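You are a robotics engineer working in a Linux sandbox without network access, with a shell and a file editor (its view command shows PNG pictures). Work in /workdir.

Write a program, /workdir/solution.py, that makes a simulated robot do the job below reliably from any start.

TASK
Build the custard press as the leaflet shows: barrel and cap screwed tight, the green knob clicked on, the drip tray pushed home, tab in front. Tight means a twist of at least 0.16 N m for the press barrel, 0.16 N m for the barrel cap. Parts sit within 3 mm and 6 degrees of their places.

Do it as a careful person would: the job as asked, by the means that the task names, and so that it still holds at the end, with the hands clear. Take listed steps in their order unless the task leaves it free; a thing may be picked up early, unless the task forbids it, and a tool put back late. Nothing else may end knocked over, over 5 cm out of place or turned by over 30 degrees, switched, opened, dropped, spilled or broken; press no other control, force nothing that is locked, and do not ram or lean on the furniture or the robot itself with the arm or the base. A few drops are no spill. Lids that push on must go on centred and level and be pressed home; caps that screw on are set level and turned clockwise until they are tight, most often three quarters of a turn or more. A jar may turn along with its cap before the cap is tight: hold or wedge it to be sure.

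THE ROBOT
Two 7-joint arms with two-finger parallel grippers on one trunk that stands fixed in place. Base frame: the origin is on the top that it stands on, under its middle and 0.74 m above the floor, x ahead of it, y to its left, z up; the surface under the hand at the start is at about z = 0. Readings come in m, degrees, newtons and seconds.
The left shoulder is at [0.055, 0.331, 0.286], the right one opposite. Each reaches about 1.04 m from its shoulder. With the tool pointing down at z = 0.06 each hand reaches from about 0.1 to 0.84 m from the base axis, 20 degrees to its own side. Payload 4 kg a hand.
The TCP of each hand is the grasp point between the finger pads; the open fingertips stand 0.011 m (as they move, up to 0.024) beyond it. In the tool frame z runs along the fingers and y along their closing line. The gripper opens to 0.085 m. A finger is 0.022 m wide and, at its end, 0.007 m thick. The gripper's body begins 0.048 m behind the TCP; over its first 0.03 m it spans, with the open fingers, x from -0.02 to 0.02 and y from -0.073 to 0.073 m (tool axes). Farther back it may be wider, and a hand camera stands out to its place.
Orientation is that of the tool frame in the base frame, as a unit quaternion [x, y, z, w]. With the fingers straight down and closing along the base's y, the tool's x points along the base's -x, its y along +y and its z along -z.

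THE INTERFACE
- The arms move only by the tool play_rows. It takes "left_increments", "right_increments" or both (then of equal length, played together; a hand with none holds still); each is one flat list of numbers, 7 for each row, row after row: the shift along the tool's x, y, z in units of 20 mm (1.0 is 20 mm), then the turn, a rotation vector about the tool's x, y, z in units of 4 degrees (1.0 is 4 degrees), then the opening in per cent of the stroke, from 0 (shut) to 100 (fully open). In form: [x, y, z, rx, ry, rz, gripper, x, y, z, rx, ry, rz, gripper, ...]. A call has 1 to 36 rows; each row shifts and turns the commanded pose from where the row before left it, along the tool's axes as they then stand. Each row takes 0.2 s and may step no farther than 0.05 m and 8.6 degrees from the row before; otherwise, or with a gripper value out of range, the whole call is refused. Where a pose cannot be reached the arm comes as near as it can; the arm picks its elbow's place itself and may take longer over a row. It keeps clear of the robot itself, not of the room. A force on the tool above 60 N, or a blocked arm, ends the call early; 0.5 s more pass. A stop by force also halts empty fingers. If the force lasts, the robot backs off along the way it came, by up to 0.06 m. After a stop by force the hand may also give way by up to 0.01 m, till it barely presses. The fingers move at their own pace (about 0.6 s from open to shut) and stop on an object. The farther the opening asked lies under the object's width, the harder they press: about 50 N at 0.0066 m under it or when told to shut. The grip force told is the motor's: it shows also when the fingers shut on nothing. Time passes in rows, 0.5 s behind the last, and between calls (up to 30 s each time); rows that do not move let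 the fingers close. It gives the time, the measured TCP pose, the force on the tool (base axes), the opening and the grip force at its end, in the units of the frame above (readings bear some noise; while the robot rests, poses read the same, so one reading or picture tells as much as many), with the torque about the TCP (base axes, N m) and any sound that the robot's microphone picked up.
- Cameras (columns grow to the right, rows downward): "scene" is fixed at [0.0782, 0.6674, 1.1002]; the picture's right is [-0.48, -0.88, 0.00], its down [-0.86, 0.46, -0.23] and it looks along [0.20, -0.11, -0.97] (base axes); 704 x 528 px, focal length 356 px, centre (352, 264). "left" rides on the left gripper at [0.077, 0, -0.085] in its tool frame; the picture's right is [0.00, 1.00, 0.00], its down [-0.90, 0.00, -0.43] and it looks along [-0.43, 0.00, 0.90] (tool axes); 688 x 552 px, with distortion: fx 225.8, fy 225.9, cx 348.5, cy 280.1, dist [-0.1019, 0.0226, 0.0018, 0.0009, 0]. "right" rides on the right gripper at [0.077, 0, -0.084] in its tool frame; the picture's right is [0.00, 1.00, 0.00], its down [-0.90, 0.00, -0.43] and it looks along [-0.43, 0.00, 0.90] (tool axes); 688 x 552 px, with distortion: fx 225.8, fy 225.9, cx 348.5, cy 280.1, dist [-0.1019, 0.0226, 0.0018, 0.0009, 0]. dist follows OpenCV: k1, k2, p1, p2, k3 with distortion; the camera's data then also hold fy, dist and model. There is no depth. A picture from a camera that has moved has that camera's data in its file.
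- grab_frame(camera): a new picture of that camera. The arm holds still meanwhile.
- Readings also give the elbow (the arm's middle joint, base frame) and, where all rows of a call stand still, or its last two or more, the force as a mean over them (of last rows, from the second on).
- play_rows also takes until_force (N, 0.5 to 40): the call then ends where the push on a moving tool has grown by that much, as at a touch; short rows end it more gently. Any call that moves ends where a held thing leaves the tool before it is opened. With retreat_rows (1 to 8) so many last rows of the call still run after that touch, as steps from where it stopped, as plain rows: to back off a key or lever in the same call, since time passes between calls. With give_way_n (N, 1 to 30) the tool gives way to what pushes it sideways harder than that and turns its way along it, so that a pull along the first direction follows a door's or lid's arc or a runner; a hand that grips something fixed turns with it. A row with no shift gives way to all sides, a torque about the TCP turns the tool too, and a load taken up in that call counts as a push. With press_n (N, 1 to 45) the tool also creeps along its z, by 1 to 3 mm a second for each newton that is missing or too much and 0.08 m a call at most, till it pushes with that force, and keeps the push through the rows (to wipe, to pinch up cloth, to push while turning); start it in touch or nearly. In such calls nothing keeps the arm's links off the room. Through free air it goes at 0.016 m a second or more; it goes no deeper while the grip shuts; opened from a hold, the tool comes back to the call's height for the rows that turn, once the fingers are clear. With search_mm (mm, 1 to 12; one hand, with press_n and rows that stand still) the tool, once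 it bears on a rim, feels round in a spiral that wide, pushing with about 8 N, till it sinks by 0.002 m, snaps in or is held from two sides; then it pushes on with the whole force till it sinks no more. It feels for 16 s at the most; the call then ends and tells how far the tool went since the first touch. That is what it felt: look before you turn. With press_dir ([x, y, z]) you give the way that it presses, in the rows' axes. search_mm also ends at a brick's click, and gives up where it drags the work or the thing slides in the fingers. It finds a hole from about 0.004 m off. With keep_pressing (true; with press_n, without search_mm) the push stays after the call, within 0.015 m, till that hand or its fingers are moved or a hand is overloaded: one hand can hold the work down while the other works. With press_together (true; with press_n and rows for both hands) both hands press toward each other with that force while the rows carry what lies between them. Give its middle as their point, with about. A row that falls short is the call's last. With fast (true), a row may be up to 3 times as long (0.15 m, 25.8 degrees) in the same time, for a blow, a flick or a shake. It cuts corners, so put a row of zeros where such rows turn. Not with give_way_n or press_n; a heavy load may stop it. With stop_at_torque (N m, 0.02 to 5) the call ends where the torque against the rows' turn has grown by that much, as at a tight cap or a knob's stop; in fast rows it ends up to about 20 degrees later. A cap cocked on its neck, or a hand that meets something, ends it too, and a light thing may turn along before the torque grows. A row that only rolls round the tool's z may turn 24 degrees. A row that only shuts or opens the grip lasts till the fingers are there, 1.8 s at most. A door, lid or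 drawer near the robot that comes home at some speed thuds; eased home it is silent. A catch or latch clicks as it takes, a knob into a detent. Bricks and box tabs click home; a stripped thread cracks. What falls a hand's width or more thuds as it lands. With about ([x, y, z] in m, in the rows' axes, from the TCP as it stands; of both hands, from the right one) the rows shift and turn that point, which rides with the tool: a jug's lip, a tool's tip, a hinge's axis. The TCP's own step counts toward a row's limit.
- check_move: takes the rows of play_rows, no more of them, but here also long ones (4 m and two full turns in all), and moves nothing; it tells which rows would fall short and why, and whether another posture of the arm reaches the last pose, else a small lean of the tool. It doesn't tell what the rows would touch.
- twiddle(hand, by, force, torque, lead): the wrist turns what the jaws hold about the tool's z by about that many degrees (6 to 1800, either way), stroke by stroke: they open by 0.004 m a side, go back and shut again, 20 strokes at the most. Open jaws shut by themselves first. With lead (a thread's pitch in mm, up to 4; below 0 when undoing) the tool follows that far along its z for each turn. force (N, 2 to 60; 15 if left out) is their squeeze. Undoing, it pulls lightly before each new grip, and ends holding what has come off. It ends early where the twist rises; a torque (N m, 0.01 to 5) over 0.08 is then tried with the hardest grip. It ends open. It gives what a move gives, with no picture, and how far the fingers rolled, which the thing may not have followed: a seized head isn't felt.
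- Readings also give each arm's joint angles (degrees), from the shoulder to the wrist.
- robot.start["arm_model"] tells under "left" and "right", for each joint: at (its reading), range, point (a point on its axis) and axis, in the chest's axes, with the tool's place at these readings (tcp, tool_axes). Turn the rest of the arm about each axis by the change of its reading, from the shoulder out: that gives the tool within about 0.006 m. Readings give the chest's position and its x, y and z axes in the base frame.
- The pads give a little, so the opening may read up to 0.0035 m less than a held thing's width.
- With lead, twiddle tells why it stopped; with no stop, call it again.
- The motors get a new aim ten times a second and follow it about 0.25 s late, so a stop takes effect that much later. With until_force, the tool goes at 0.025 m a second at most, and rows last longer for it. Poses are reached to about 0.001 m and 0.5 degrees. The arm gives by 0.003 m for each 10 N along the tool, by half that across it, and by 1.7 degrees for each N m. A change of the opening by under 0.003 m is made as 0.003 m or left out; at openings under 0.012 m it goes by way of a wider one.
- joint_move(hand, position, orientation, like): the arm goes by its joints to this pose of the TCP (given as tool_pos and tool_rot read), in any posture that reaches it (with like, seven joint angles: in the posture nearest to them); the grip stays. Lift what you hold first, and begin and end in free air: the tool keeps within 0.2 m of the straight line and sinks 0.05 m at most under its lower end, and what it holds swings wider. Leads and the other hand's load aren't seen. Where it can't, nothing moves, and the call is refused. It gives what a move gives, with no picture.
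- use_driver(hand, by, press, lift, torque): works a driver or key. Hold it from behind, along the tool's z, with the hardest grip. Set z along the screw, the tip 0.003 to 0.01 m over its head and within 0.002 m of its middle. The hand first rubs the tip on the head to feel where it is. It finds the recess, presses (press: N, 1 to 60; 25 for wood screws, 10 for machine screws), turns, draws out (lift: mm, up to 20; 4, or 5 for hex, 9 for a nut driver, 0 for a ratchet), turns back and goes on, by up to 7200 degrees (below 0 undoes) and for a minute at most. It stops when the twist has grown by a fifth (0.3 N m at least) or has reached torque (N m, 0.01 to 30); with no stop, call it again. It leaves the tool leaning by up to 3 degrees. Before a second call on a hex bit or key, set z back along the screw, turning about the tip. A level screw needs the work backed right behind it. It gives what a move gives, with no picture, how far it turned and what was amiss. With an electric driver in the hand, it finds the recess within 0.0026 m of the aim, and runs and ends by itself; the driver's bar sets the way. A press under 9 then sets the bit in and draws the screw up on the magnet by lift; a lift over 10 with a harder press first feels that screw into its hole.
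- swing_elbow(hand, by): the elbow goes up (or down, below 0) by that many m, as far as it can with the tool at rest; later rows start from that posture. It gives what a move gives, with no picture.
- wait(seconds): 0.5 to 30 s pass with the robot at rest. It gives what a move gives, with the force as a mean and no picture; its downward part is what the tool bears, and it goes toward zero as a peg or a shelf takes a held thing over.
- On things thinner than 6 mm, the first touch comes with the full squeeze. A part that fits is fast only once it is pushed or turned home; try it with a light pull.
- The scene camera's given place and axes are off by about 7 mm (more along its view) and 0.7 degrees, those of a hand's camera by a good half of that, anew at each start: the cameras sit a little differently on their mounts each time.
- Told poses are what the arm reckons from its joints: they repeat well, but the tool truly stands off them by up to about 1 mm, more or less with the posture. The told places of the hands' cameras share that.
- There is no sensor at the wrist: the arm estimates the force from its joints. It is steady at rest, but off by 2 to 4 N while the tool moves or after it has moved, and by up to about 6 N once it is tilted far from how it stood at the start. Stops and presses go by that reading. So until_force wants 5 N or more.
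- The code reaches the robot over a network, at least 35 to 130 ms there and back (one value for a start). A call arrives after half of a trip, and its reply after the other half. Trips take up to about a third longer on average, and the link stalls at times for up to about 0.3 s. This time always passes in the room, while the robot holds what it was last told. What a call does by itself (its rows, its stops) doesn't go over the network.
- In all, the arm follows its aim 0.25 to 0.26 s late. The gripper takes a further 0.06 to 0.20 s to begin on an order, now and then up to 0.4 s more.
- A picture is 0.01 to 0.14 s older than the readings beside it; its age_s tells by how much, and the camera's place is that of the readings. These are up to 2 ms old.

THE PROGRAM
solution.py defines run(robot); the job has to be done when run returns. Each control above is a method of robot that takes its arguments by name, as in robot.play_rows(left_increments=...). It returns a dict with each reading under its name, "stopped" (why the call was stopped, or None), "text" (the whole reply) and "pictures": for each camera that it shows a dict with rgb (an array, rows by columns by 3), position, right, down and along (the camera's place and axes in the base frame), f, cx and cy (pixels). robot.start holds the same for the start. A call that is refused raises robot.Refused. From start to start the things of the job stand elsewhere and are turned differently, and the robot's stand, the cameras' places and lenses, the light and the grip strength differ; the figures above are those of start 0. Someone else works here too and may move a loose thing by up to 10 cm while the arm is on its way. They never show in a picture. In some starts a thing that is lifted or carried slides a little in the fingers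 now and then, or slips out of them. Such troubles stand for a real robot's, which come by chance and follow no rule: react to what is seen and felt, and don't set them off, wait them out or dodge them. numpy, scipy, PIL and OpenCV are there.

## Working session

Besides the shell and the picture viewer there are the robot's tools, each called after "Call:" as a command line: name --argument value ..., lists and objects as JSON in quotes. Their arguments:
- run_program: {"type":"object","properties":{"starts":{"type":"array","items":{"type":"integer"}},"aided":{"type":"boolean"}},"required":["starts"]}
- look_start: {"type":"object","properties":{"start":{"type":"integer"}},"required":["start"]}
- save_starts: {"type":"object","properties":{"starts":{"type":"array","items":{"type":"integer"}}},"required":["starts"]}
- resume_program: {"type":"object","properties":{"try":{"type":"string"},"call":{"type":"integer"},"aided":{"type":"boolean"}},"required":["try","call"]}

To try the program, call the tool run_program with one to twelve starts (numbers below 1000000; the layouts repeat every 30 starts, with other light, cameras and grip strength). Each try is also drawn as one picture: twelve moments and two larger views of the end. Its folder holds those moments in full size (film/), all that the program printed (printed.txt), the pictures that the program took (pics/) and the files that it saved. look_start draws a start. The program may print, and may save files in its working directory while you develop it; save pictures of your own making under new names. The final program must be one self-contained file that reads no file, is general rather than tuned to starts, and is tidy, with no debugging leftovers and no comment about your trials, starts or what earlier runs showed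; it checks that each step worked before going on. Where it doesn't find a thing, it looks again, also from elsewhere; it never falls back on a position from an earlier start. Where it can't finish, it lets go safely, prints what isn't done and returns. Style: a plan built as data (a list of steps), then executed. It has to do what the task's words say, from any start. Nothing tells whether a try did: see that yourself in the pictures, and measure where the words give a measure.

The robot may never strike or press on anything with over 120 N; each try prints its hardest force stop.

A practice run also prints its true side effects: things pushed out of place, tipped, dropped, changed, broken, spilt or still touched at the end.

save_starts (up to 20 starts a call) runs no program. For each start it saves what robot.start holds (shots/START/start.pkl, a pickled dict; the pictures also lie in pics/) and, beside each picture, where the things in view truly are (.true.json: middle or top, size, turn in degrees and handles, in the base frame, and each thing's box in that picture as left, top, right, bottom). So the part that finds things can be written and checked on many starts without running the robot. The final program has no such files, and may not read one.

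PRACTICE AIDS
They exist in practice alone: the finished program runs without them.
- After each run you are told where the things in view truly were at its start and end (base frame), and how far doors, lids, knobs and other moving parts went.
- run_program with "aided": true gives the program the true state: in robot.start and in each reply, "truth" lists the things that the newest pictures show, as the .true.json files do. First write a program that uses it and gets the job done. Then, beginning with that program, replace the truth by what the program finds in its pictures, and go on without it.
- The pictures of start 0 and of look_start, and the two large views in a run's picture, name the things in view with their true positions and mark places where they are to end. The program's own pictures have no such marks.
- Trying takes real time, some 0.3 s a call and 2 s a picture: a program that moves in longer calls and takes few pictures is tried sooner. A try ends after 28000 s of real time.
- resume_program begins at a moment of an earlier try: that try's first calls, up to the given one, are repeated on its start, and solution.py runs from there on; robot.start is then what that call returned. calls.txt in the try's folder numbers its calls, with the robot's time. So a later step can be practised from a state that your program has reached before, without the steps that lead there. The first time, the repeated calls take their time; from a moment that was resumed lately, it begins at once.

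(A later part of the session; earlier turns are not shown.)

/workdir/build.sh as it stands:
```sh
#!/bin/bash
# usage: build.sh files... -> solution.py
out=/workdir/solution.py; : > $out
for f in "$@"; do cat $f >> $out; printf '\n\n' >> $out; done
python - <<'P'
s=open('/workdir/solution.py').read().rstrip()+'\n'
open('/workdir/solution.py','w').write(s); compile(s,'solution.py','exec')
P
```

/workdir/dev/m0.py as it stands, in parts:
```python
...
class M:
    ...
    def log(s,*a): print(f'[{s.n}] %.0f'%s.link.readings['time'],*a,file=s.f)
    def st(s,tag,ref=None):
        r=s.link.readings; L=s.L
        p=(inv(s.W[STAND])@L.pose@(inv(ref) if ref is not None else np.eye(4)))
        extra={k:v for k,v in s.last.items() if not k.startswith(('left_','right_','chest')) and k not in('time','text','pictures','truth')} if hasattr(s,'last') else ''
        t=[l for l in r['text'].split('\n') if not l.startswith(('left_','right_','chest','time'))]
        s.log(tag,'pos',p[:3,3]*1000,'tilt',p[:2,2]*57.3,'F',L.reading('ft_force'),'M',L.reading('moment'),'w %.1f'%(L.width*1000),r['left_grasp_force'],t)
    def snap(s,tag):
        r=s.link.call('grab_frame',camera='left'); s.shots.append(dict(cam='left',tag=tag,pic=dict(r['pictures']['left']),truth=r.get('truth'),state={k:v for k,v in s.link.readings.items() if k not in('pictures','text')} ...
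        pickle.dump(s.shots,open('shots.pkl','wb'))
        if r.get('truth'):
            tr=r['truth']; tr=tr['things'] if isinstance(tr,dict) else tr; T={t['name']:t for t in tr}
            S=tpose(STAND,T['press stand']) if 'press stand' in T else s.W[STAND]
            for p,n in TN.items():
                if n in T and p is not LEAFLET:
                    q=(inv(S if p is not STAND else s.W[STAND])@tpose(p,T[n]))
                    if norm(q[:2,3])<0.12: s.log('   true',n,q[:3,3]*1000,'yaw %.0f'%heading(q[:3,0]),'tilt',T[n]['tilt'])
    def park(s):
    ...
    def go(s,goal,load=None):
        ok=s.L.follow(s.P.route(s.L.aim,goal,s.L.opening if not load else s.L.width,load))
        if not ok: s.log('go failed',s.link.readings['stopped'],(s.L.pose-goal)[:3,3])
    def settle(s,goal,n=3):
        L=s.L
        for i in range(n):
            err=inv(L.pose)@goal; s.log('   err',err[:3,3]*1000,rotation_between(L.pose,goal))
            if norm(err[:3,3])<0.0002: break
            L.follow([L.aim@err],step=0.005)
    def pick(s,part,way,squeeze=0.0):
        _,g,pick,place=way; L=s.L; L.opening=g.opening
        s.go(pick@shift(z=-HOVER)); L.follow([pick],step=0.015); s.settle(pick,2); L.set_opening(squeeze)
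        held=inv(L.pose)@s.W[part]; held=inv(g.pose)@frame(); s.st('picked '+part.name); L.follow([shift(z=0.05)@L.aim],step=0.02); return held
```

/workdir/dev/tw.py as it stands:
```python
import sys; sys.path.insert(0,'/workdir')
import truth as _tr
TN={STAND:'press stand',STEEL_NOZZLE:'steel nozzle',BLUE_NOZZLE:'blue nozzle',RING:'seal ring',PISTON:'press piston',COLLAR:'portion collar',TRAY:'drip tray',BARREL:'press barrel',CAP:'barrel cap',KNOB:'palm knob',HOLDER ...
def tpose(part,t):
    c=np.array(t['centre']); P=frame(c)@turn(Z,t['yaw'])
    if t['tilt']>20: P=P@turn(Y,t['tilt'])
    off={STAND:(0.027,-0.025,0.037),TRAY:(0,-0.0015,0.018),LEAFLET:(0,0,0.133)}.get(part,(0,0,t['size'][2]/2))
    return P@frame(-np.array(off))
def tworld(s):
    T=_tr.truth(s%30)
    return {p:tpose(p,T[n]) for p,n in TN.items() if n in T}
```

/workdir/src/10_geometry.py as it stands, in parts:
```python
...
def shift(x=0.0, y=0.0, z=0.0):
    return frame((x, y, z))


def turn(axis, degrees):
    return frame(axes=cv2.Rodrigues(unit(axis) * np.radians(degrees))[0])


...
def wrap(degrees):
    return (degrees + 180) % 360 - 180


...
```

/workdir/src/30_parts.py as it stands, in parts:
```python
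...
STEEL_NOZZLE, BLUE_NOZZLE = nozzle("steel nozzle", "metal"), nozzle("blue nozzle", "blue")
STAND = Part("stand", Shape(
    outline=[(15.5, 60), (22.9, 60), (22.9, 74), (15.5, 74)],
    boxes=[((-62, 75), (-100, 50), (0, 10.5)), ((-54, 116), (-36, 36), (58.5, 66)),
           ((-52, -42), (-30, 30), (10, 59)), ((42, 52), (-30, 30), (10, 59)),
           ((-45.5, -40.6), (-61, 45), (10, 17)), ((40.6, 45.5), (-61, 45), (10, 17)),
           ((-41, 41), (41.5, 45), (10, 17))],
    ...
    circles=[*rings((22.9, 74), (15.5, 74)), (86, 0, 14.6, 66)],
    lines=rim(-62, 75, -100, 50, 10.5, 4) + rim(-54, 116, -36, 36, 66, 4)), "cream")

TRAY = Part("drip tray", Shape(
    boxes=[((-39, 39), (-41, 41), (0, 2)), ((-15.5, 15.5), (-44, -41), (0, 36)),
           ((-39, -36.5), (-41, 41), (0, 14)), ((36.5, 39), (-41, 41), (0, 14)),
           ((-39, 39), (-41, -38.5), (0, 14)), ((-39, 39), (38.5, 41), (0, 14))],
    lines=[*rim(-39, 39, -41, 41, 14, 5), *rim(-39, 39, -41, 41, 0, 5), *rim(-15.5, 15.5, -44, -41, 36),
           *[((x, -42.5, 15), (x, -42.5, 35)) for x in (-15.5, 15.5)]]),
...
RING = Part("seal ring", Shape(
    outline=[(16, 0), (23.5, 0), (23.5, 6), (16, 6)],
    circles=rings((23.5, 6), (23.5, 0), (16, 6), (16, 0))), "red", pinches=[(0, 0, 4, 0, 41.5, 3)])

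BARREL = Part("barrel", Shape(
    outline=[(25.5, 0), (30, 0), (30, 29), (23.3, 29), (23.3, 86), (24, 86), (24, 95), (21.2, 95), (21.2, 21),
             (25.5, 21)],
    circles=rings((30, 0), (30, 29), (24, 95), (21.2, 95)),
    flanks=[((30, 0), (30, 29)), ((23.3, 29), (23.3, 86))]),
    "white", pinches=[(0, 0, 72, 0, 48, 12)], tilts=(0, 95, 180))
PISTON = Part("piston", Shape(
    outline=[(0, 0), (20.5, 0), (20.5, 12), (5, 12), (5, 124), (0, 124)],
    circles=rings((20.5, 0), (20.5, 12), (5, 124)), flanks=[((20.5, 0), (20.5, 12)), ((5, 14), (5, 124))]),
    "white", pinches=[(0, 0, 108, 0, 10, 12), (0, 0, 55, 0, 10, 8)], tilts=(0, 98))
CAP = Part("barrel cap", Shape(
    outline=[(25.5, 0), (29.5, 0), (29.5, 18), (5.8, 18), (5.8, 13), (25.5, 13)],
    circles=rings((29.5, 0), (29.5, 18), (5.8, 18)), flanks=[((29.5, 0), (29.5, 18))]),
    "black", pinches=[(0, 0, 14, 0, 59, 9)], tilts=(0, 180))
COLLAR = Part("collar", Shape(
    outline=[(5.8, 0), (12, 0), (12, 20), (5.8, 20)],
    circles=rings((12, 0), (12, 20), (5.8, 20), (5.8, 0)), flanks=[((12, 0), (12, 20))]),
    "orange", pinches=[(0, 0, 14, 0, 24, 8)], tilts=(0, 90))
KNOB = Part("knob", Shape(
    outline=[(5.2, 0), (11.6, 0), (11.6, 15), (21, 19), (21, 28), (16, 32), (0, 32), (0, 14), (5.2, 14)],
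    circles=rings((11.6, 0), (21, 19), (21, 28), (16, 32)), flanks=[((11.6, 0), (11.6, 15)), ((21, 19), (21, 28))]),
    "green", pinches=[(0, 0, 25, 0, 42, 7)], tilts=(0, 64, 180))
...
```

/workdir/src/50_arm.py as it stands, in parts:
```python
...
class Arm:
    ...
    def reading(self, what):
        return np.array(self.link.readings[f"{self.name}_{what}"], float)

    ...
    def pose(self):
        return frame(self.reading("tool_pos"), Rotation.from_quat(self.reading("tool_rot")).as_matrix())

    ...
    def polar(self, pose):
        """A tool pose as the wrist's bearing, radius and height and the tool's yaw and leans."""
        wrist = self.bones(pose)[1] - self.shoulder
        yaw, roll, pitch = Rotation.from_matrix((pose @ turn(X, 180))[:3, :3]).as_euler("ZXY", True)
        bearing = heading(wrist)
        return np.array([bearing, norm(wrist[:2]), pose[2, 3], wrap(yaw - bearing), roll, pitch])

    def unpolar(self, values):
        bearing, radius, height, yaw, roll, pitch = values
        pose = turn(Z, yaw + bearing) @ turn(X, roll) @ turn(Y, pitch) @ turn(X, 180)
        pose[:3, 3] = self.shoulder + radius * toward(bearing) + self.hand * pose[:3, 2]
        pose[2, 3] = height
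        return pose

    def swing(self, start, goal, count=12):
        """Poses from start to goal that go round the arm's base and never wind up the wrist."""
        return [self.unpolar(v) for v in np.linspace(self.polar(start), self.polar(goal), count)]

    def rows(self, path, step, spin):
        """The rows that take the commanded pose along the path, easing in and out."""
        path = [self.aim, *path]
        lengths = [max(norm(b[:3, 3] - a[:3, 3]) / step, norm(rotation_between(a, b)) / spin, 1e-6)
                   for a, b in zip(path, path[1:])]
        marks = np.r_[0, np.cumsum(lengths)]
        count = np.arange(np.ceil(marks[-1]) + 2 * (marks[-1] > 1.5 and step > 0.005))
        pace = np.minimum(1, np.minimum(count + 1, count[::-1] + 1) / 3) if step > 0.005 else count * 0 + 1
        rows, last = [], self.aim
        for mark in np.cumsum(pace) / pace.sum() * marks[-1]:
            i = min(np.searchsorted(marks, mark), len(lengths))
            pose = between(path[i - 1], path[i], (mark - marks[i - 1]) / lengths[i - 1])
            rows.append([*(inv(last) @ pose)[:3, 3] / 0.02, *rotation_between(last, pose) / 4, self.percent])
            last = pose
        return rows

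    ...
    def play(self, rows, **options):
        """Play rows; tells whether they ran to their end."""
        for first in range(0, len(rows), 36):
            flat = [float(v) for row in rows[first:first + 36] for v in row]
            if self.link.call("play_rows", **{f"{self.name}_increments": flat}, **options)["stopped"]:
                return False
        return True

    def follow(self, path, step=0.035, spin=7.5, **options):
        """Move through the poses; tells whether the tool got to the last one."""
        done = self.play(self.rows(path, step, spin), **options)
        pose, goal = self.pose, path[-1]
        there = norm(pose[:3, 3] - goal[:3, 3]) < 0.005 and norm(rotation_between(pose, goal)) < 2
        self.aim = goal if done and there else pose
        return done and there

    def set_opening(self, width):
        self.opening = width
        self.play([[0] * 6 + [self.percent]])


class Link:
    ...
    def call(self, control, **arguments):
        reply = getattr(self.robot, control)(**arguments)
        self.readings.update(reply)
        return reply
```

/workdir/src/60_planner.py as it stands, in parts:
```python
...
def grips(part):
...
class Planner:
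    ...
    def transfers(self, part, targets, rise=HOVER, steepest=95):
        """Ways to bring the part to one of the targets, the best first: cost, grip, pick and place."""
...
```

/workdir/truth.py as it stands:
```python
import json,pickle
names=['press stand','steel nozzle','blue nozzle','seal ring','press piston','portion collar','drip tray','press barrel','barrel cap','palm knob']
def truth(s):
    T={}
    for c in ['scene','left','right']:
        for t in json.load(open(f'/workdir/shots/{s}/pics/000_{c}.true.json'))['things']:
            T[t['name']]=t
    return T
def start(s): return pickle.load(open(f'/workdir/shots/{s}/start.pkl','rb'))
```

View /workdir/v/a.png

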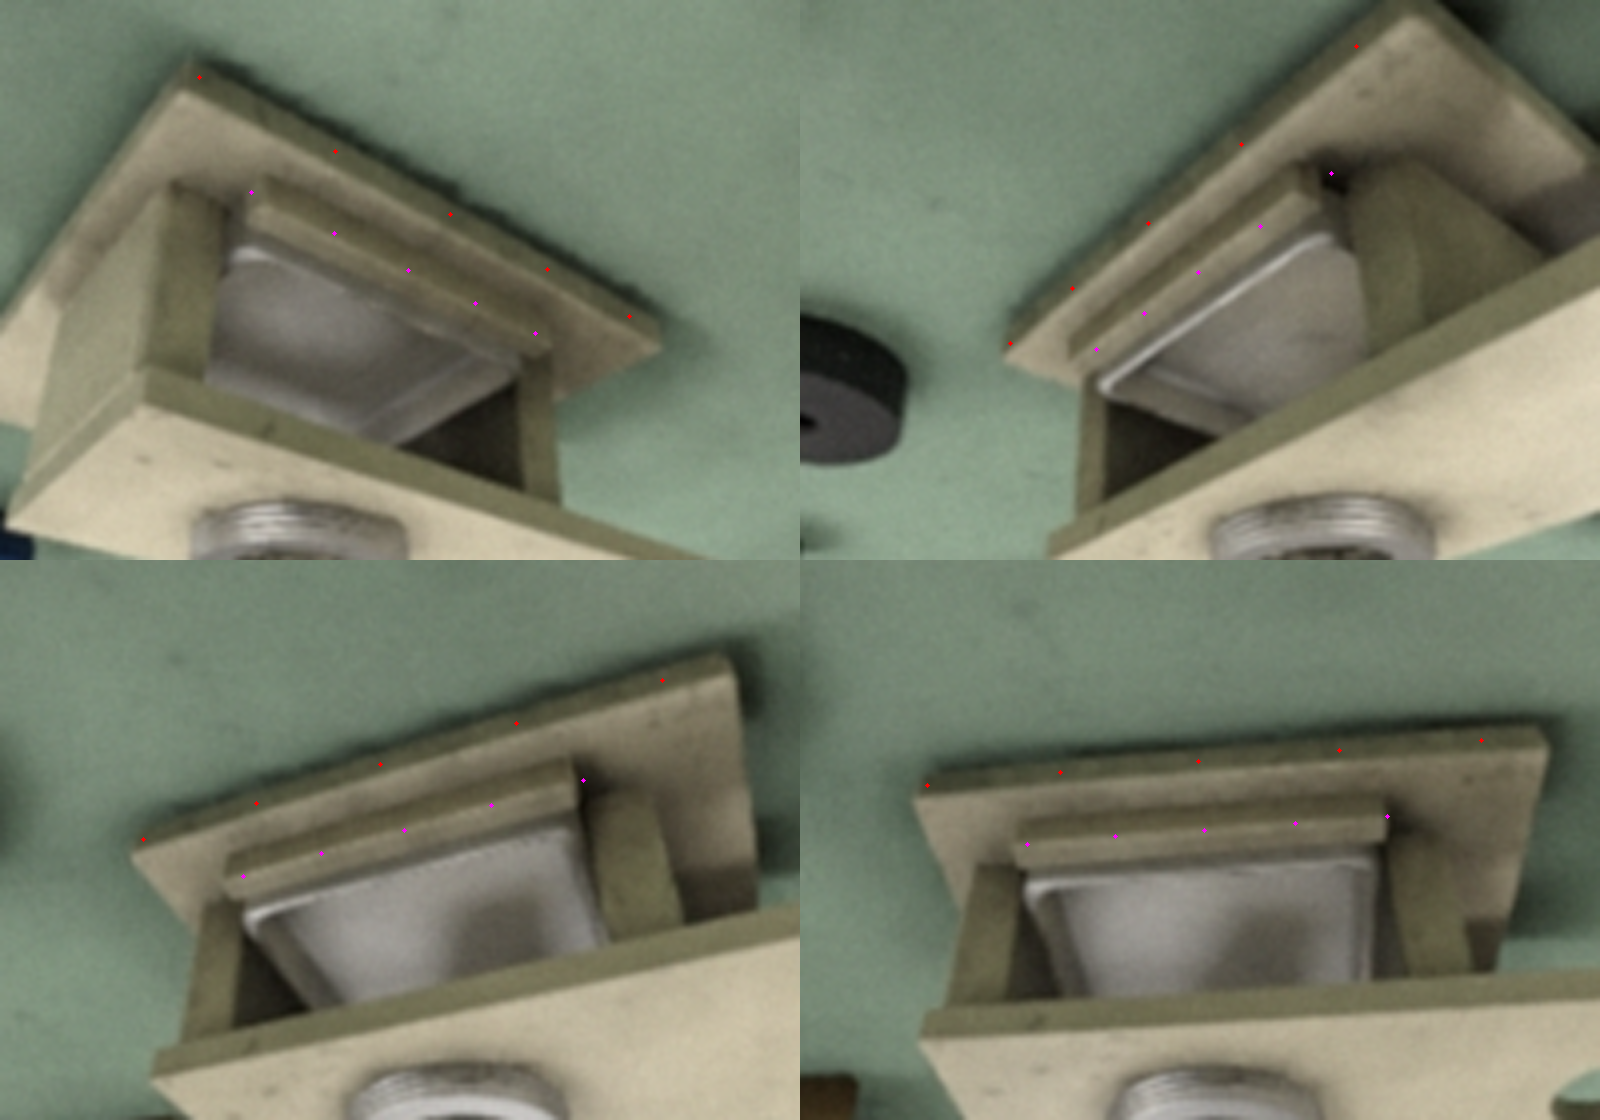

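```bash
cd /workdir
sed -i 's/(0, 10.5))/(0, 12))/; s/(10, 17))/(10, 18))/g; s/((-41, 41), (41.5, 45), (10, 18))/((-39, 39), (36, 41), (10, 20))/; s/rim(-62, 75, -100, 50, 10.5, 4)/rim(-62, 75, -100, 50, 12, 4)/; s/(-61, 45)/(-61, 30)/g; s/pinches=\[(0, 0, 4, 0, 41.5, 3)\]/pinches=[(0, 0, 3, 0, 41.5, 6)]/' src/30_parts.py
cat > dev/m3.py <<'E'
def run(robot):
    m=M(robot); L,W,P=m.L,m.W,m.P; S=W[STAND]; W[TRAY]=S@shift(0,-.005,.012); W[STEEL_NOZZLE]=S@shift(z=.049); W[BLUE_NOZZLE]=S@shift(.086,0,.041)
    part=RING; T=S@shift(z=.082)
    way=P.transfers(part,[shift(z=.0045)@T],steepest=0)[0]; held=m.pick(part,way,0.0408); g=way[1].pose; place=shift(z=-.001)@way[3]; m.log(g[2,3])
    m.go(shift(z=.04)@place,(part,held)); m.snap(part.name+' above'); L.follow([shift(z=.006)@place],step=0.01); m.settle(shift(z=.006)@place)
    L.follow([shift(z=-.006)@L.aim],step=0.002,until_force=6); m.st('lowered',g); m.snap('ring lowered')
    L.set_opening(.06); m.snap('ring released'); L.follow([L.aim@shift(z=-.06)]); m.snap(part.name+' placed'); W[part]=T
    def put(part,z,name):
        T=S@shift(z=z); way=P.transfers(part,[T],rise=0.12)[0]; held=m.pick(part,way); g=way[1].pose; place=way[3]; W[part]=T
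        return held,g,place
    def screw(g,n=8):
        L.set_opening(L.width+.012); a=L.aim@turn(Z,-70); L.follow([a]); m.snap('regrip')
        for k in range(n):
            L.set_opening(0)
            L.play([[0]*7]*2+[[0,0,0,0,0,2.5,0]]*14,press_n=8,stop_at_torque=0.25); L.aim=L.pose; stop=m.link.readings['stopped']; m.st('turned',g); m.snap('turned')
            L.set_opening(L.width+.012)
            if stop: break
            a[2,3]=L.pose[2,3]; L.follow([L.aim@turn(Z,-70),a])
    held,g,place=put(BARREL,.073,'barrel')
    m.go(shift(z=.025)@place,(BARREL,held)); m.settle(shift(z=.02)@place); m.snap('barrel above')
    L.follow([shift(z=-.025)@L.aim],step=0.0015,until_force=6); m.st('barrel lowered',g); m.snap('barrel lowered')
    screw(g)
    L.follow([L.aim@shift(z=-.08)]); m.snap('barrel done')
    held,g,place=put(PISTON,.088,'piston')
    m.go(shift(z=.1)@place,(PISTON,held)); m.settle(shift(z=.085)@place); m.snap('piston above')
    L.follow([shift(z=-.02)@L.aim],step=0.0015,until_force=6); m.st('piston lowered',g); m.snap('piston lowered')
    if m.link.readings['stopped'] or L.pose[2,3]>place[2,3]+0.068:
        L.play([[0]*7]*5,press_n=8,search_mm=4); L.aim=L.pose; m.st('searched',g); m.snap('piston searched')
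    L.follow([shift(z=-.08)@L.aim],step=0.003,until_force=6); m.st('piston down',g); m.snap('piston down')
    L.set_opening(.03);L.follow([L.aim@shift(z=-.08)]); m.snap('piston done')
E
sed -i "s/if not l.startswith(('left_','right_','chest','time'))/if not l.startswith(('left_','right_','chest','time','left joints'))/; s/if norm(q\[:2,3\])<0.12:/if norm(q[:2,3])<0.12 and norm(q[:3,3]-s.prev.get(n,np.ones(3)))+abs(heading(q[:3,0])-s.prev.get(n+'y',0))>1e-4: s.prev[n]=q[:3,3]; s.prev[n+'y']=heading(q[:3,0]);/; s/s.n=0/s.n=0; s.prev={}/; s/s.log('   err'.*$/pass/" dev/m0.py; sed -i 's/err=inv(L.pose)@goal; pass/err=inv(L.pose)@goal/' dev/m0.py
./build.sh src/{10,20,30,50,60}*.py dev/tw.py dev/m0.py dev/m3.py
```

```text
(no output)
```

Call:
resume_program --try "010_start13" --call 57 --aided true

```text
start 13: the program ran to its end; ended at 195 s after 63 calls; force stops 0; side effects: none; picture: runs/012_start13/film.png
truly, at the start (base frame, m): press stand middle [0.368, 0.185, 0.037], turned -129.0 degrees; steel nozzle middle [0.365, 0.491, 0.018], turned 32.0 degrees; blue nozzle middle [0.249, 0.332, 0.018], turned -56.0 degrees; seal ring middle [0.472, 0.433, 0.046], turned 48.0 degrees; press piston middle [0.196, 0.242, 0.062], turned 156.0 degrees; portion collar middle [0.145, -0.058, 0.01], turned 76.0 degrees; drip tray middle [0.271, 0.026, 0.018], turned -138.0 degrees; press barrel middle [0.157, 0.067, 0.048], turned 60.0 degrees; barrel cap middle [0.543, 0.229, 0.009], turned 113.0 degrees; palm knob middle [0.612, 0.371, 0.016], turned 29.0 degrees; custard press leaflet middle [0.564, -0.006, 0.133], turned -141.0 degrees; nozzle holder middle [0.472, 0.433, 0.023], turned -132.0 degrees; fried spring roll middle [0.591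, 0.668, 0.012], turned -51.0 degrees; small cracker sandwich middle [0.672, 0.587, 0.011], turned -130.0 degrees; custard pot middle [0.739, 0.52, 0.015], turned -135.0 degrees; pink snack box right inner wall middle [0.709, 0.705, 0.001], turned to 0.0 degrees (shut 90.0, open 0.0)
truly, at the end (base frame, m): press stand middle [0.368, 0.185, 0.037], turned -129.0 degrees; blue nozzle middle [0.351, 0.123, 0.059], turned 172.0 degrees; seal ring middle [0.472, 0.433, 0.046], turned 48.0 degrees; press piston middle [0.405, 0.19, 0.147], turned 71.0 degrees; portion collar middle [0.145, -0.058, 0.01], turned 76.0 degrees; drip tray middle [0.4, 0.195, 0.03], turned -129.0 degrees; press barrel middle [0.405, 0.191, 0.119], turned -144.0 degrees; barrel cap middle [0.543, 0.229, 0.009], turned 113.0 degrees; palm knob middle [0.612, 0.371, 0.016], turned 29.0 degrees; custard press leaflet middle [0.564, -0.006, 0.133], turned -141.0 degrees; nozzle holder middle [0.472, 0.433, 0.023], turned -132.0 degrees
truly, parts that move: pink snack box right inner wall turns from 90 (shut) to 0 (open) degrees: 0 at the start, 0 to 0 on the way, 0 at the end; pink snack box right outer wall turns from 90 (shut) to 0 (open) degrees: -0 at the start, -0 to -0 on the way, -0 at the end
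```

```bash
cd /workdir && cut -c1-360 runs/012_start13/log.txt
```

```text
[5] 101 picked seal ring pos [-230.93  -99.92   65.2 ] tilt [-0.16 -0.31] F [-0.1  0.2  1.6] M [-0.34  0.1  -0.13] w 40.7 1.2 ['stopped in row 1 (left hand): the held thing left the tool; the commanded pose is now the measured one']
[6] 103 0.022280813246975444
[8] 108    true press stand [ 0. -0.  0.] yaw 0 tilt 0
[8] 108    true steel nozzle [-0.17  0.61 49.  ] yaw 121 tilt 0
[8] 108    true blue nozzle [85.88  0.81 41.  ] yaw -59 tilt 0
[8] 108    true drip tray [-0.91 -4.92 12.  ] yaw 0 tilt 0
[13] 114 lowered pos [-0.32  0.04 85.52] tilt [0.06 0.22] F [-0.3  0.2  0.7] M [-0.12  0.11  0.12] w 40.3 0.0 []
[23] 125 picked barrel pos [ 251.85 -114.68   82.  ] tilt [ 0.11 -0.4 ] F [0.  0.4 0.1] M [-0.25 -0.03  0.15] w 47.1 42.7 []
[29] 132    true press barrel [-0.95 -0.02 92.5 ] yaw -120 tilt 0
[30] 136 barrel lowered pos [ 0.13  0.08 73.46] tilt [ 0. -0.] F [-0.7 -0.4  2.2] M [-0.02 -0.12  0.11] w 47.1 42.4 ["stopped in row 15 (left hand): the force on the tool changed by as much as was asked; the commanded pose now lies on the row's line, as far along as the tool got"]
[31] 136    true press barrel [-0.95 -0.02 72.5 ] yaw -120 tilt 0
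[36] 148 turned pos [-0.28 -0.25 72.56] tilt [0.18 0.15] F [-2.7 -0.1  6.7] M [ 0.2  -0.04  0.08] w 47.9 43.3 []
[37] 148    true press barrel [-0.95 -0.02 71.5 ] yaw 100 tilt 0
[41] 162 turned pos [ 0.14 -0.64 68.26] tilt [-0.31  0.54] F [-0.4 -0.3  0.9] M [-0.07  0.16  0.09] w 47.1 43.1 ['stopped in row 14 (left hand): the torque grew by the amount asked; the commanded pose is now the measured one']
[42] 162    true press barrel [-0.95 -0.02 71.5 ] yaw -15 tilt 0
[50] 174 picked piston pos [  90.78 -190.68  120.8 ] tilt [  1.56 -14.91] F [ 0.9 -0.1  0.7] M [-0.15  0.16  0.16] w 9.5 43.1 []
[56] 183    true press piston [ -0.17   0.61 172.  ] yaw -160 tilt 0
[57] 187 piston lowered pos [ -0.03   0.64 152.34] tilt [ 0.26 -0.14] F [-0.7  1.7  0.4] M [-0.42 -0.15  0.11] w 9.5 42.6 []
[58] 187    true press piston [ -0.95  -0.02 152.  ] yaw -160 tilt 0
[59] 192 piston down pos [ 0.13  0.76 85.54] tilt [ 0.26 -0.14] F [-2.   1.7  1.2] M [-0.27  0.07 -0.13] w 9.5 42.5 ["stopped in row 25 (left hand): the force on the tool changed by as much as was asked; the commanded pose now lies on the row's line, as far along as the tool got"]
[60] 192    true press piston [-0.17  0.61 85.  ] yaw -160 tilt 0
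```

```bash
cd /workdir && cat > dev/m3.py <<'E'
def run(robot):
    m=M(robot); L,W,P=m.L,m.W,m.P; S=W[STAND]; W[TRAY]=S@shift(0,-.005,.012); W[STEEL_NOZZLE]=S@shift(z=.049); W[BLUE_NOZZLE]=S@shift(.086,0,.041)
    part=RING; T=S@shift(z=.082)
    way=[w for w in P.transfers(part,[shift(z=.0045)@T],steepest=0) if w[1].pose[2,3]<0.02][0]; held=m.pick(part,way,0.0408); g=way[1].pose; place=shift(z=-.001)@way[3]; m.log(g[2,3])
    m.go(shift(z=.04)@place,(part,held)); m.snap(part.name+' above'); L.follow([shift(z=.006)@place],step=0.01); m.settle(shift(z=.006)@place)
    L.follow([shift(z=-.006)@L.aim],step=0.002,until_force=6); m.st('lowered',g); m.snap('ring lowered')
    L.set_opening(.06); m.snap('ring released'); L.follow([L.aim@shift(z=-.06)]); m.snap(part.name+' placed'); W[part]=T
    def put(part,z,name):
        T=S@shift(z=z); way=P.transfers(part,[T],rise=0.12)[0]; held=m.pick(part,way); g=way[1].pose; place=way[3]; W[part]=T
        return held,g,place
    def screw(g):
        for k in range(3):
            r=m.link.call('twiddle',hand='left',by=540 if k==0 else 90,force=30,torque=0.25,lead=2); L.aim=L.pose; L.opening=L.width; m.st('twiddled',g); m.snap('twiddled')
            if r['stopped'] and k: break
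    def lower(part,g,d1,d2):
        z=L.pose[2,3]; L.follow([shift(z=-d1)@L.aim],step=0.0015,until_force=6); m.st(part.name+' lowered',g); m.snap(part.name+' lowered')
        if m.link.readings['stopped']:
            L.play([[0]*7]*5,press_n=8,search_mm=4); L.aim=L.pose; m.st('searched',g); m.snap(part.name+' searched')
        if d2: L.follow([shift(z=-d2)@L.aim],step=0.003,until_force=6); m.st(part.name+' down',g); m.snap(part.name+' down')
    held,g,place=put(BARREL,.073,'barrel')
    m.go(shift(z=.025)@place,(BARREL,held)); m.settle(shift(z=.02)@place); m.snap('barrel above')
    L.follow([shift(z=-.025)@L.aim],step=0.0015,until_force=6); m.st('barrel lowered',g); m.snap('barrel lowered')
    screw(g)
    L.follow([L.aim@shift(z=-.08)]); m.snap('barrel done')
    held,g,place=put(PISTON,.088,'piston')
    m.go(shift(z=.1)@place,(PISTON,held)); m.settle(shift(z=.085)@place); m.snap('piston above')
    lower(PISTON,g,.02,.08)
    L.set_opening(.03);L.follow([L.aim@shift(z=-.08)]); m.snap('piston done'); W[PISTON]=S@shift(z=.085)
    held,g,place=put(CAP,.158,'cap')
    m.go(shift(z=.06)@place,(CAP,held)); m.settle(shift(z=.045)@place); m.snap('cap above')
    lower(CAP,g,.018,.04)
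    screw(g); L.follow([L.aim@shift(z=-.08)]); m.snap('cap done'); W[CAP]=S@shift(z=.154)
    held,g,place=put(COLLAR,.173,'collar')
    m.go(shift(z=.06)@place,(COLLAR,held)); m.settle(shift(z=.041)@place); m.snap('collar above')
    lower(COLLAR,g,.014,.04); L.set_opening(.04);L.follow([L.aim@shift(z=-.08)]); m.snap('collar done')
    held,g,place=put(KNOB,.2,'knob')
    m.go(shift(z=.04)@place,(KNOB,held)); m.settle(shift(z=.014)@place); m.snap('knob above')
    lower(KNOB,g,.02,0)
    for f in (10,20,30,45):
        L.play([[0]*7]*10,press_n=f); L.aim=L.pose; m.st(f'pressed {f}',g); m.snap('knob pressed')
    L.set_opening(.06);L.follow([L.aim@shift(z=-.08)]); m.snap('knob done')
E
./build.sh src/{10,20,30,50,60}*.py dev/tw.py dev/m0.py dev/m3.py
```

```text
(no output)
```

Call:
resume_program --try "010_start13" --call 57 --aided true

```text
start 13: the program ran to its end; ended at 398 s after 125 calls; force stops 0; side effects: none; picture: runs/013_start13/film.png
truly, at the start (base frame, m): press stand middle [0.368, 0.185, 0.037], turned -129.0 degrees; steel nozzle middle [0.365, 0.491, 0.018], turned 32.0 degrees; blue nozzle middle [0.249, 0.332, 0.018], turned -56.0 degrees; seal ring middle [0.472, 0.433, 0.046], turned 48.0 degrees; press piston middle [0.196, 0.242, 0.062], turned 156.0 degrees; portion collar middle [0.145, -0.058, 0.01], turned 76.0 degrees; drip tray middle [0.271, 0.026, 0.018], turned -138.0 degrees; press barrel middle [0.157, 0.067, 0.048], turned 60.0 degrees; barrel cap middle [0.543, 0.229, 0.009], turned 113.0 degrees; palm knob middle [0.612, 0.371, 0.016], turned 29.0 degrees; custard press leaflet middle [0.564, -0.006, 0.133], turned -141.0 degrees; nozzle holder middle [0.472, 0.433, 0.023], turned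 -132.0 degrees; fried spring roll middle [0.591, 0.668, 0.012], turned -51.0 degrees; small cracker sandwich middle [0.672, 0.587, 0.011], turned -130.0 degrees; custard pot middle [0.739, 0.52, 0.015], turned -135.0 degrees; pink snack box right inner wall middle [0.709, 0.705, 0.001], turned to 0.0 degrees (shut 90.0, open 0.0)
truly, at the end (base frame, m): press stand middle [0.368, 0.185, 0.037], turned -129.0 degrees; steel nozzle middle [0.405, 0.19, 0.067], turned -8.0 degrees; blue nozzle middle [0.351, 0.123, 0.059], turned 172.0 degrees; seal ring middle [0.405, 0.19, 0.085], turned -110.0 degrees; press piston middle [0.196, 0.242, 0.062], turned 156.0 degrees; portion collar middle [0.405, 0.19, 0.184], turned 130.0 degrees; drip tray middle [0.4, 0.195, 0.03], turned -129.0 degrees; press barrel middle [0.405, 0.191, 0.114], turned 140.0 degrees; barrel cap middle [0.405, 0.191, 0.165], turned 55.0 degrees; palm knob middle [0.406, 0.191, 0.21], turned -109.0 degrees; custard press leaflet middle [0.564, -0.006, 0.133], turned -141.0 degrees; nozzle holder middle [0.472, 0.433, 0.023], turned -132.0 degrees
truly, parts that move: pink snack box right inner wall turns from 90 (shut) to 0 (open) degrees: 0 at the start, 0 to 0 on the way, 0 at the end; pink snack box right outer wall turns from 90 (shut) to 0 (open) degrees: -0 at the start, -0 to -0 on the way, -0 at the end
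```

```bash
cd /workdir && cut -c1-400 runs/013_start13/log.txt | sed 's/(left hand): //; s/; the commanded pose.*//'
```

```text
[5] 101 picked seal ring pos [-231.17 -100.11   62.3 ] tilt [-0.36 -0.2 ] F [-0.8  0.3  0.9] M [-0.51 -0.03  0.02] w 42.2 1.0 []
[6] 102 0.019280813246975444
[8] 108    true press stand [ 0. -0.  0.] yaw 0 tilt 0
[8] 108    true steel nozzle [-0.17  0.61 49.  ] yaw 121 tilt 0
[8] 108    true blue nozzle [85.88  0.81 41.  ] yaw -59 tilt 0
[8] 108    true seal ring [ -1.1   -1.43 125.  ] yaw 20 tilt 1
[8] 108    true drip tray [-0.91 -4.92 12.  ] yaw 0 tilt 0
[13] 113 lowered pos [ 0.25  0.46 85.72] tilt [-0.03 -0.11] F [-0.9  0.1  1. ] M [-0.16  0.03  0.2 ] w 41.0 0.7 []
[14] 113    true seal ring [-0.17  0.61 86.  ] yaw 20 tilt 0
[16] 114    true seal ring [-0.17  0.61 82.  ] yaw 20 tilt 0
[23] 124 picked barrel pos [ 251.94 -114.48   82.5 ] tilt [0.06 0.25] F [-1.3 -0.6 -0.5] M [-0.13 -0.16  0.17] w 47.1 42.0 []
[29] 131    true press barrel [-0.32 -0.8  91.5 ] yaw -120 tilt 0
[30] 135 barrel lowered pos [-0.57 -0.26 74.06] tilt [0.28 0.16] F [-1.2  0.3  1.5] M [-0.28 -0.09  0.05] w 46.7 41.8 ["stopped in row 15 the force on the tool changed by as much as was asked
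[31] 135    true seal ring [-0.17  0.61 82.  ] yaw 19 tilt 0
[31] 135    true press barrel [-0.95 -0.02 72.5 ] yaw -118 tilt 0
[32] 184 twiddled pos [ 0.04  0.29 72.16] tilt [ 0.05 -0.25] F [-0.4  0.   0.2] M [-0.24  0.01 -0.05] w 69.9 0.2 ['fingers rolled: 540.0', 'strokes: 5']
[33] 184    true press barrel [-0.95 -0.02 69.5 ] yaw 62 tilt 0
[34] 191 twiddled pos [-0.1  -0.21 71.76] tilt [0.1  0.06] F [-1.5  0.6  1.3] M [-0.47 -0.14  0.1 ] w 69.9 0.0 ['fingers rolled: 90.0', 'strokes: 2']
[35] 191    true press barrel [-0.95 -0.02 69.5 ] yaw -28 tilt 0
[36] 206 twiddled pos [ 0.12  1.01 70.96] tilt [-0.05 -0.25] F [-1.2 -0.1  0.1] M [-0.16 -0.25 -0.15] w 69.9 0.0 ['fingers rolled: 90.0', 'strokes: 2']
[37] 206    true press barrel [-0.95 -0.02 68.5 ] yaw -118 tilt 0
[40] 211 go failed None [ 0.13 -0.08  0.03]
[46] 216 picked piston pos [ 72.76 -33.36 207.3 ] tilt [5.62 1.83] F [-0.4  0.7  1.1] M [-0.25 -0.01 -0.01] w 0.0 34.7 []
[48] 218 go failed None [-0.07 -0.03 -0.06]
[53] 228 piston lowered pos [  0.04   0.08 152.03] tilt [0.08 0.08] F [-0.6  2.   0.5] M [-0.64 -0.12  0.13] w 0.0 34.8 []
[55] 234 piston down pos [ 0.64 -0.34 70.93] tilt [0.08 0.08] F [-1.1  1.7  1.2] M [-0.44 -0.13  0.1 ] w 0.0 34.9 []
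[64] 247 picked barrel cap pos [-117.95   82.81   23.8 ] tilt [-0.31  0.27] F [-0.6  0.2  0.3] M [-0.11 -0.16  0.  ] w 58.1 42.2 []
[70] 255    true barrel cap [ -0.17   0.61 203.  ] yaw 180 tilt 1
[71] 258 barrel cap lowered pos [ -0.36   0.57 185.13] tilt [0.31 0.27] F [-0.6  1.3  0.3] M [-0.45 -0.13  0.11] w 58.1 42.5 []
[72] 258    true barrel cap [ -0.17   0.61 185.  ] yaw 180 tilt 1
[73] 261 barrel cap down pos [  0.01   0.11 159.73] tilt [0.31 0.27] F [-1.8  1.5  1.3] M [-0.51 -0.52  0.21] w 57.8 40.9 ["stopped in row 11 the force on the tool changed by as much as was asked
[74] 261    true barrel cap [ -0.95  -0.02 160.  ] yaw -178 tilt 0
[75] 308 twiddled pos [  0.51   0.03 157.43] tilt [0.28 0.16] F [-0.9  0.2  0.2] M [-0.23 -0.12  0.03] w 71.4 0.0 ['fingers rolled: 540.0', 'strokes: 5']
[76] 308    true press barrel [-0.95 -0.02 67.5 ] yaw -24 tilt 0
[76] 308    true barrel cap [ -0.95  -0.02 157.  ] yaw 4 tilt 0
[77] 315 twiddled pos [ -0.07  -0.7  156.93] tilt [0.3  0.17] F [-0.6 -0.6  0.4] M [-0.11 -0.16  0.13] w 71.1 0.0 ['fingers rolled: 90.0', 'strokes: 2']
[78] 315    true press barrel [-0.95 -0.02 66.5 ] yaw -69 tilt 0
[78] 315    true barrel cap [ -0.95  -0.02 156.  ] yaw -87 tilt 0
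[79] 330 twiddled pos [  0.09   0.43 156.83] tilt [ 0.36 -0.02] F [-0.2  0.9  1. ] M [-0.45 -0.02 -0.05] w 71.1 0.0 ['fingers rolled: 90.0', 'strokes: 2']
[80] 330    true press barrel [-0.95 -0.02 66.5 ] yaw -91 tilt 0
[80] 330    true barrel cap [ -0.95  -0.02 156.  ] yaw -176 tilt 0
[84] 335 go failed None [0.23 0.18 0.14]
[88] 343 picked collar pos [356.59 -45.56  30.9 ] tilt [-0.33  0.15] F [ 0.4  0.5 -0.1] M [-0.25  0.17  0.01] w 23.9 42.9 []
[94] 352    true portion collar [ -0.95  -0.02 213.  ] yaw -100 tilt 1
[95] 355 collar lowered pos [ -0.03  -0.22 199.93] tilt [-0.41  0.23] F [-0.4  0.2  0.8] M [-0.16  0.05 -0.02] w 23.9 43.2 []
[96] 355    true portion collar [ -0.95  -0.02 199.  ] yaw -100 tilt 1
[97] 358 collar down pos [  0.02   0.2  174.23] tilt [-0.41  0.23] F [-0.3  0.8  0.6] M [-0.28 -0.01  0.17] w 23.9 42.7 ["stopped in row 11 the force on the tool changed by as much as was asked
[98] 358    true portion collar [ -0.95  -0.02 174.  ] yaw -100 tilt 1
[106] 370 picked knob pos [-271.35   47.24   40.3 ] tilt [-0.02  0.16] F [0.2 0.4 1.1] M [-0.37 -0.12 -0.08] w 42.2 42.6 []
[112] 380    true palm knob [ -1.72  -0.65 215.  ] yaw 20 tilt 1
[113] 384 knob lowered pos [ -0.43  -0.52 195.09] tilt [ 0.27 -0.31] F [-0.3  0.   0.9] M [-0.16 -0.24  0.14] w 42.2 42.7 []
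[114] 384    true palm knob [ -1.72  -0.65 195.  ] yaw 20 tilt 1
[115] 386 pressed 10 pos [ -0.46  -0.24 193.89] tilt [ 0.16 -0.28] F [-1.7  1.2  8.9] M [-0.11 -0.06  0.13] w 42.2 42.8 []
[116] 386    true palm knob [ -1.72  -0.65 194.  ] yaw 20 tilt 1
[117] 389 pressed 20 pos [ -0.32   0.01 193.79] tilt [ 0.22 -0.06] F [-2.4  2.7 18. ] M [-0.06  0.06  0.11] w 42.2 42.8 []
[118] 389    true portion collar [ -0.17   0.61 173.  ] yaw -100 tilt 0
[118] 389    true barrel cap [ -0.95  -0.02 155.  ] yaw -176 tilt 0
[119] 392 pressed 30 pos [ -0.48   0.53 193.49] tilt [ 0.22 -0.06] F [-2.5  3.3 28.9] M [-0.13  0.08  0.11] w 42.2 42.7 []
[120] 392    true palm knob [ -0.95  -0.02 193.  ] yaw 20 tilt 0
[121] 395 pressed 45 pos [ -0.56   1.11 192.7 ] tilt [ 0.57 -0.52] F [-5.8  6.7 44.5] M [-0.16 -0.13  0.04] w 42.2 42.3 []
[122] 395    true palm knob [ -1.58   0.76 193.  ] yaw 20 tilt 0
[125] 398    true portion collar [ -0.17   0.61 174.  ] yaw -101 tilt 0
[125] 398    true barrel cap [ -0.95  -0.02 156.  ] yaw -176 tilt 0
[125] 398    true palm knob [ -1.58   0.76 194.  ] yaw 20 tilt 0
```

```bash
cd /workdir && grep -n twiddle runs/013_start13/calls.txt
python - <<'E'
s=open('/workdir/src/50_arm.py').read()
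old=s[s.index("    def swing"):s.index("    def rows")]
new='''    def swing(self, start, goal, count=12, from_here=True):
        """Poses from start to goal that go round the arm's base and unwind the wrist."""
        first = self.polar(start)
        if from_here:
            wound = -self.reading("joint angles")[[4, 6]].sum()
            first[3] = wound + wrap(first[3] - wound)
        return [self.unpolar(v) for v in np.linspace(first, self.polar(goal), count)]

'''
open('/workdir/src/50_arm.py','w').write(s.replace(old,new))
s=open('/workdir/dev/m3.py').read()
a=s.index("    part=RING;"); b=s.index("    def put")
s=s[:a]+"    W[RING]=S@shift(z=.082); W[BARREL]=S@shift(z=.0665)\n"+s[b:]
a=s.index("    held,g,place=put(BARREL"); b=s.index("    screw(g)\n")
s=s[:a]+"    g=next(grips(BARREL)).pose\n"+s[b:]
s=s.replace("by=540 if k==0 else 90","by=1200 if k==0 else 90").replace("for k in range(3)","for k in range(2)").replace("m.st('twiddled',g);","m.st('twiddled',g); m.log(L.reading('joint angles'),L.polar(L.pose));")
open('/workdir/dev/m4.py','w').write(s)
E
./build.sh src/{10,20,30,50,60}*.py dev/tw.py dev/m0.py dev/m4.py
```

```text
89:89 183.6 s twiddle
91:91 191.2 s twiddle
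93:93 205.9 s twiddle
132:132 307.8 s twiddle
134:134 315.4 s twiddle
136:136 329.8 s twiddle
```

Call:
resume_program --try "013_start13" --call 93 --aided true

```text
start 13: the program ran to its end; ended at 464 s after 87 calls; force stops 0; side effects: none; picture: runs/014_start13/film.png
truly, at the start (base frame, m): press stand middle [0.368, 0.185, 0.037], turned -129.0 degrees; steel nozzle middle [0.365, 0.491, 0.018], turned 32.0 degrees; blue nozzle middle [0.249, 0.332, 0.018], turned -56.0 degrees; seal ring middle [0.472, 0.433, 0.046], turned 48.0 degrees; press piston middle [0.196, 0.242, 0.062], turned 156.0 degrees; portion collar middle [0.145, -0.058, 0.01], turned 76.0 degrees; drip tray middle [0.271, 0.026, 0.018], turned -138.0 degrees; press barrel middle [0.157, 0.067, 0.048], turned 60.0 degrees; barrel cap middle [0.543, 0.229, 0.009], turned 113.0 degrees; palm knob middle [0.612, 0.371, 0.016], turned 29.0 degrees; custard press leaflet middle [0.564, -0.006, 0.133], turned -141.0 degrees; nozzle holder middle [0.472, 0.433, 0.023], turned -132.0 degrees; fried spring roll middle [0.591, 0.668, 0.012], turned -51.0 degrees; small cracker sandwich middle [0.672, 0.587, 0.011], turned -130.0 degrees; custard pot middle [0.739, 0.52, 0.015], turned -135.0 degrees; pink snack box right inner wall middle [0.709, 0.705, 0.001], turned to 0.0 degrees (shut 90.0, open 0.0)
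truly, at the end (base frame, m): press stand middle [0.368, 0.185, 0.037], turned -129.0 degrees; blue nozzle middle [0.351, 0.124, 0.059], turned 172.0 degrees; press piston middle [0.405, 0.191, 0.15], turned 70.0 degrees; portion collar middle [0.405, 0.191, 0.18], turned 130.0 degrees; drip tray middle [0.4, 0.195, 0.03], turned -129.0 degrees; press barrel middle [0.405, 0.191, 0.114], turned 115.0 degrees; barrel cap middle [0.405, 0.191, 0.161], turned -177.0 degrees; palm knob middle [0.405, 0.191, 0.214], turned -108.0 degrees; custard press leaflet middle [0.564, -0.006, 0.133], turned -141.0 degrees; nozzle holder middle [0.472, 0.433, 0.023], turned -132.0 degrees
truly, parts that move: pink snack box right inner wall turns from 90 (shut) to 0 (open) degrees: 0 at the start, 0 to 0 on the way, 0 at the end; pink snack box right outer wall turns from 90 (shut) to 0 (open) degrees: -0 at the start, -0 to -0 on the way, -0 at the end
```

```bash
cd /workdir && cut -c1-400 runs/014_start13/log.txt | sed 's/(left hand): //; s/; the commanded pose.*//'
```

```text
[1] 247 twiddled pos [-0.88  0.68 69.36] tilt [ 0.41 -0.39] F [-0.3 -0.5  1. ] M [-0.11 -0.14  0.15] w 69.9 0.1 ['fingers rolled: 342.0', 'strokes: 4', 'stopped: the twist at the wrist rose to the torque asked for']
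[1] 247 [-16.7  31.  -54.8 113.1  32.7  52.1 110.1] [ -22.32    0.37    0.15 -142.87    0.07    0.57]
[2] 247    true press stand [ 0. -0.  0.] yaw 0 tilt 0
[2] 247    true steel nozzle [-0.17  0.61 49.  ] yaw 121 tilt 0
[2] 247    true blue nozzle [85.88  0.81 41.  ] yaw -59 tilt 0
[2] 247    true seal ring [-0.17  0.61 82.  ] yaw 19 tilt 0
[2] 247    true drip tray [-0.91 -4.92 12.  ] yaw 0 tilt 0
[2] 247    true press barrel [-0.95 -0.02 66.5 ] yaw -114 tilt 0
[3] 260 twiddled pos [-0.54  0.45 69.36] tilt [ 0.4  -0.41] F [-1.6  0.8  0.7] M [-0.36 -0.31  0.15] w 69.5 0.1 ['fingers rolled: 1.0', 'strokes: 2', 'stopped: the twist at the wrist rose to the torque asked for']
[3] 260 [-17.1  31.3 -55.6 113.1  33.3  52.4 112.4] [ -22.34    0.37    0.15 -145.72    0.06    0.57]
[4] 260    true press barrel [-0.95 -0.02 66.5 ] yaw -116 tilt 0
[11] 271 picked piston pos [  90.99 -190.78  120.8 ] tilt [  1.35 -14.78] F [-0.7  1.2 -0.3] M [-0.34 -0.07 -0.07] w 9.9 42.8 []
[17] 279    true press piston [ -0.95  -0.02 172.  ] yaw -161 tilt 0
[18] 283 piston lowered pos [ -0.11   0.33 152.64] tilt [ 0.25 -0.07] F [-0.5  0.9 -0.3] M [-0.39 -0.05 -0.08] w 9.9 43.0 []
[19] 283    true press piston [ -0.95  -0.02 152.  ] yaw -161 tilt 0
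[20] 288 piston down pos [ 0.26  1.07 88.73] tilt [ 0.06 -0.26] F [-1.8  1.8  1.3] M [-0.35  0.02 -0.02] w 9.9 43.4 ["stopped in row 24 the force on the tool changed by as much as was asked
[21] 288    true press piston [-0.17  0.61 88.  ] yaw -161 tilt 0
[29] 300 picked barrel cap pos [-117.04   83.28   24.1 ] tilt [-0.33 -0.09] F [-0.5  0.4  0.1] M [-0.25 -0.2   0.12] w 58.1 42.4 []
[35] 309    true barrel cap [ -0.95  -0.02 202.  ] yaw 179 tilt 0
[36] 312 barrel cap lowered pos [  0.02   0.17 184.23] tilt [ 0.11 -0.03] F [-0.7  0.5  0.4] M [-0.26 -0.23  0.2 ] w 58.1 42.8 []
[37] 312    true barrel cap [ -0.95  -0.02 184.  ] yaw 179 tilt 0
[38] 314 barrel cap down pos [ -0.59  -0.19 157.93] tilt [ 0.11 -0.03] F [-1.3  0.1  1.3] M [-0.32 -0.38  0.15] w 58.1 42.6 ["stopped in row 11 the force on the tool changed by as much as was asked
[39] 314    true blue nozzle [85.1   0.18 41.  ] yaw -59 tilt 0
[39] 314    true press piston [-0.95 -0.02 88.  ] yaw -161 tilt 0
[39] 314    true barrel cap [ -0.95  -0.02 158.  ] yaw 180 tilt 0
[40] 377 twiddled pos [  0.01   0.07 154.93] tilt [ 0.25 -0.33] F [-0.7  1.2 -0.3] M [-0.34 -0.1   0.07] w 71.4 0.0 ['fingers rolled: 860.0', 'strokes: 6']
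[40] 377 [-27.7  46.6 -84.3 110.1  49.8  72.2 175.6] [-22.26   0.37   0.18 133.03  -0.38   0.15]
[41] 377    true barrel cap [ -0.95  -0.02 153.  ] yaw 42 tilt 0
[42] 399 twiddled pos [ -0.19   0.49 154.84] tilt [ 0.27 -0.76] F [-0.7  0.8  0.8] M [-0.33  0.03 -0.02] w 71.4 0.1 ['fingers rolled: 90.0', 'strokes: 2']
[42] 399 [-27.   40.4 -77.3 110.5  44.3  65.9 151.4] [-22.14   0.37   0.18 162.99  -0.27   0.76]
[43] 399    true barrel cap [ -0.95  -0.02 152.  ] yaw -48 tilt 0
[50] 409 picked collar pos [355.73 -45.62  29.4 ] tilt [0.4  0.26] F [0.2 0.  0.8] M [-0.19 -0.01  0.08] w 23.9 42.8 []
[56] 417    true portion collar [ -0.17   0.61 215.  ] yaw -101 tilt 1
[57] 420 collar lowered pos [  0.24   0.13 199.63] tilt [-0.19  0.17] F [-0.6  1.3  0.2] M [-0.55 -0.19  0.05] w 23.9 42.5 []
[58] 420    true portion collar [ -0.17   0.61 200.  ] yaw -101 tilt 1
[59] 423 collar down pos [ -0.16  -0.33 169.73] tilt [-0.19  0.17] F [-0.9  0.7  2. ] M [-0.28 -0.11  0.14] w 23.9 42.8 ["stopped in row 12 the force on the tool changed by as much as was asked
[60] 423    true portion collar [ -0.95  -0.02 170.  ] yaw -101 tilt 1
[68] 436 picked knob pos [-271.48   48.04   40.6 ] tilt [-0.02  0.16] F [-0.3  1.   0. ] M [-0.4   0.01  0.06] w 42.2 43.3 []
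[74] 446    true palm knob [ -1.72  -0.65 214.  ] yaw 21 tilt 0
[75] 449 knob lowered pos [  0.45   0.1  199.79] tilt [-0.25 -0.05] F [0.  0.7 1.6] M [-0.32 -0.03  0.02] w 42.2 42.6 ["stopped in row 13 the force on the tool changed by as much as was asked
[76] 449    true palm knob [ -0.95  -0.02 199.  ] yaw 21 tilt 0
[77] 452 pressed 10 pos [  0.06   0.36 199.59] tilt [-0.28 -0.16] F [-0.5  0.1  9.3] M [-0.37 -0.02  0.09] w 42.2 43.2 []
[78] 452    true palm knob [ -1.72  -0.65 199.  ] yaw 20 tilt 0
[79] 454 pressed 20 pos [  0.37   0.7  198.39] tilt [-0.17 -0.19] F [-2.8  0.1 20. ] M [-0.18  0.31  0.04] w 42.2 42.7 ['heard: snap']
[80] 454    true palm knob [ -0.95  -0.02 198.  ] yaw 20 tilt 0
[81] 457 pressed 30 pos [  0.38   0.99 198.29] tilt [-0.03 -0.11] F [-4.5  0.8 28.5] M [-0.13  0.44 -0.02] w 42.2 42.8 []
[82] 457    true palm knob [ -1.58   0.76 198.  ] yaw 20 tilt 0
[83] 460 pressed 45 pos [  0.4    1.86 193.39] tilt [ 0.43 -0.59] F [-7.3  3.3 41.7] M [-0.23  0.16 -0.03] w 42.2 42.3 []
[84] 460    true press piston [-1.58  0.76 88.  ] yaw -161 tilt 0
[84] 460    true palm knob [ -0.8    1.38 198.  ] yaw 21 tilt 0
[87] 464    true seal ring [-0.17  0.61 82.  ] yaw 20 tilt 0
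[87] 464    true press piston [-0.95 -0.02 88.  ] yaw -161 tilt 0
[87] 464    true palm knob [ -0.95  -0.02 198.  ] yaw 21 tilt 0
```

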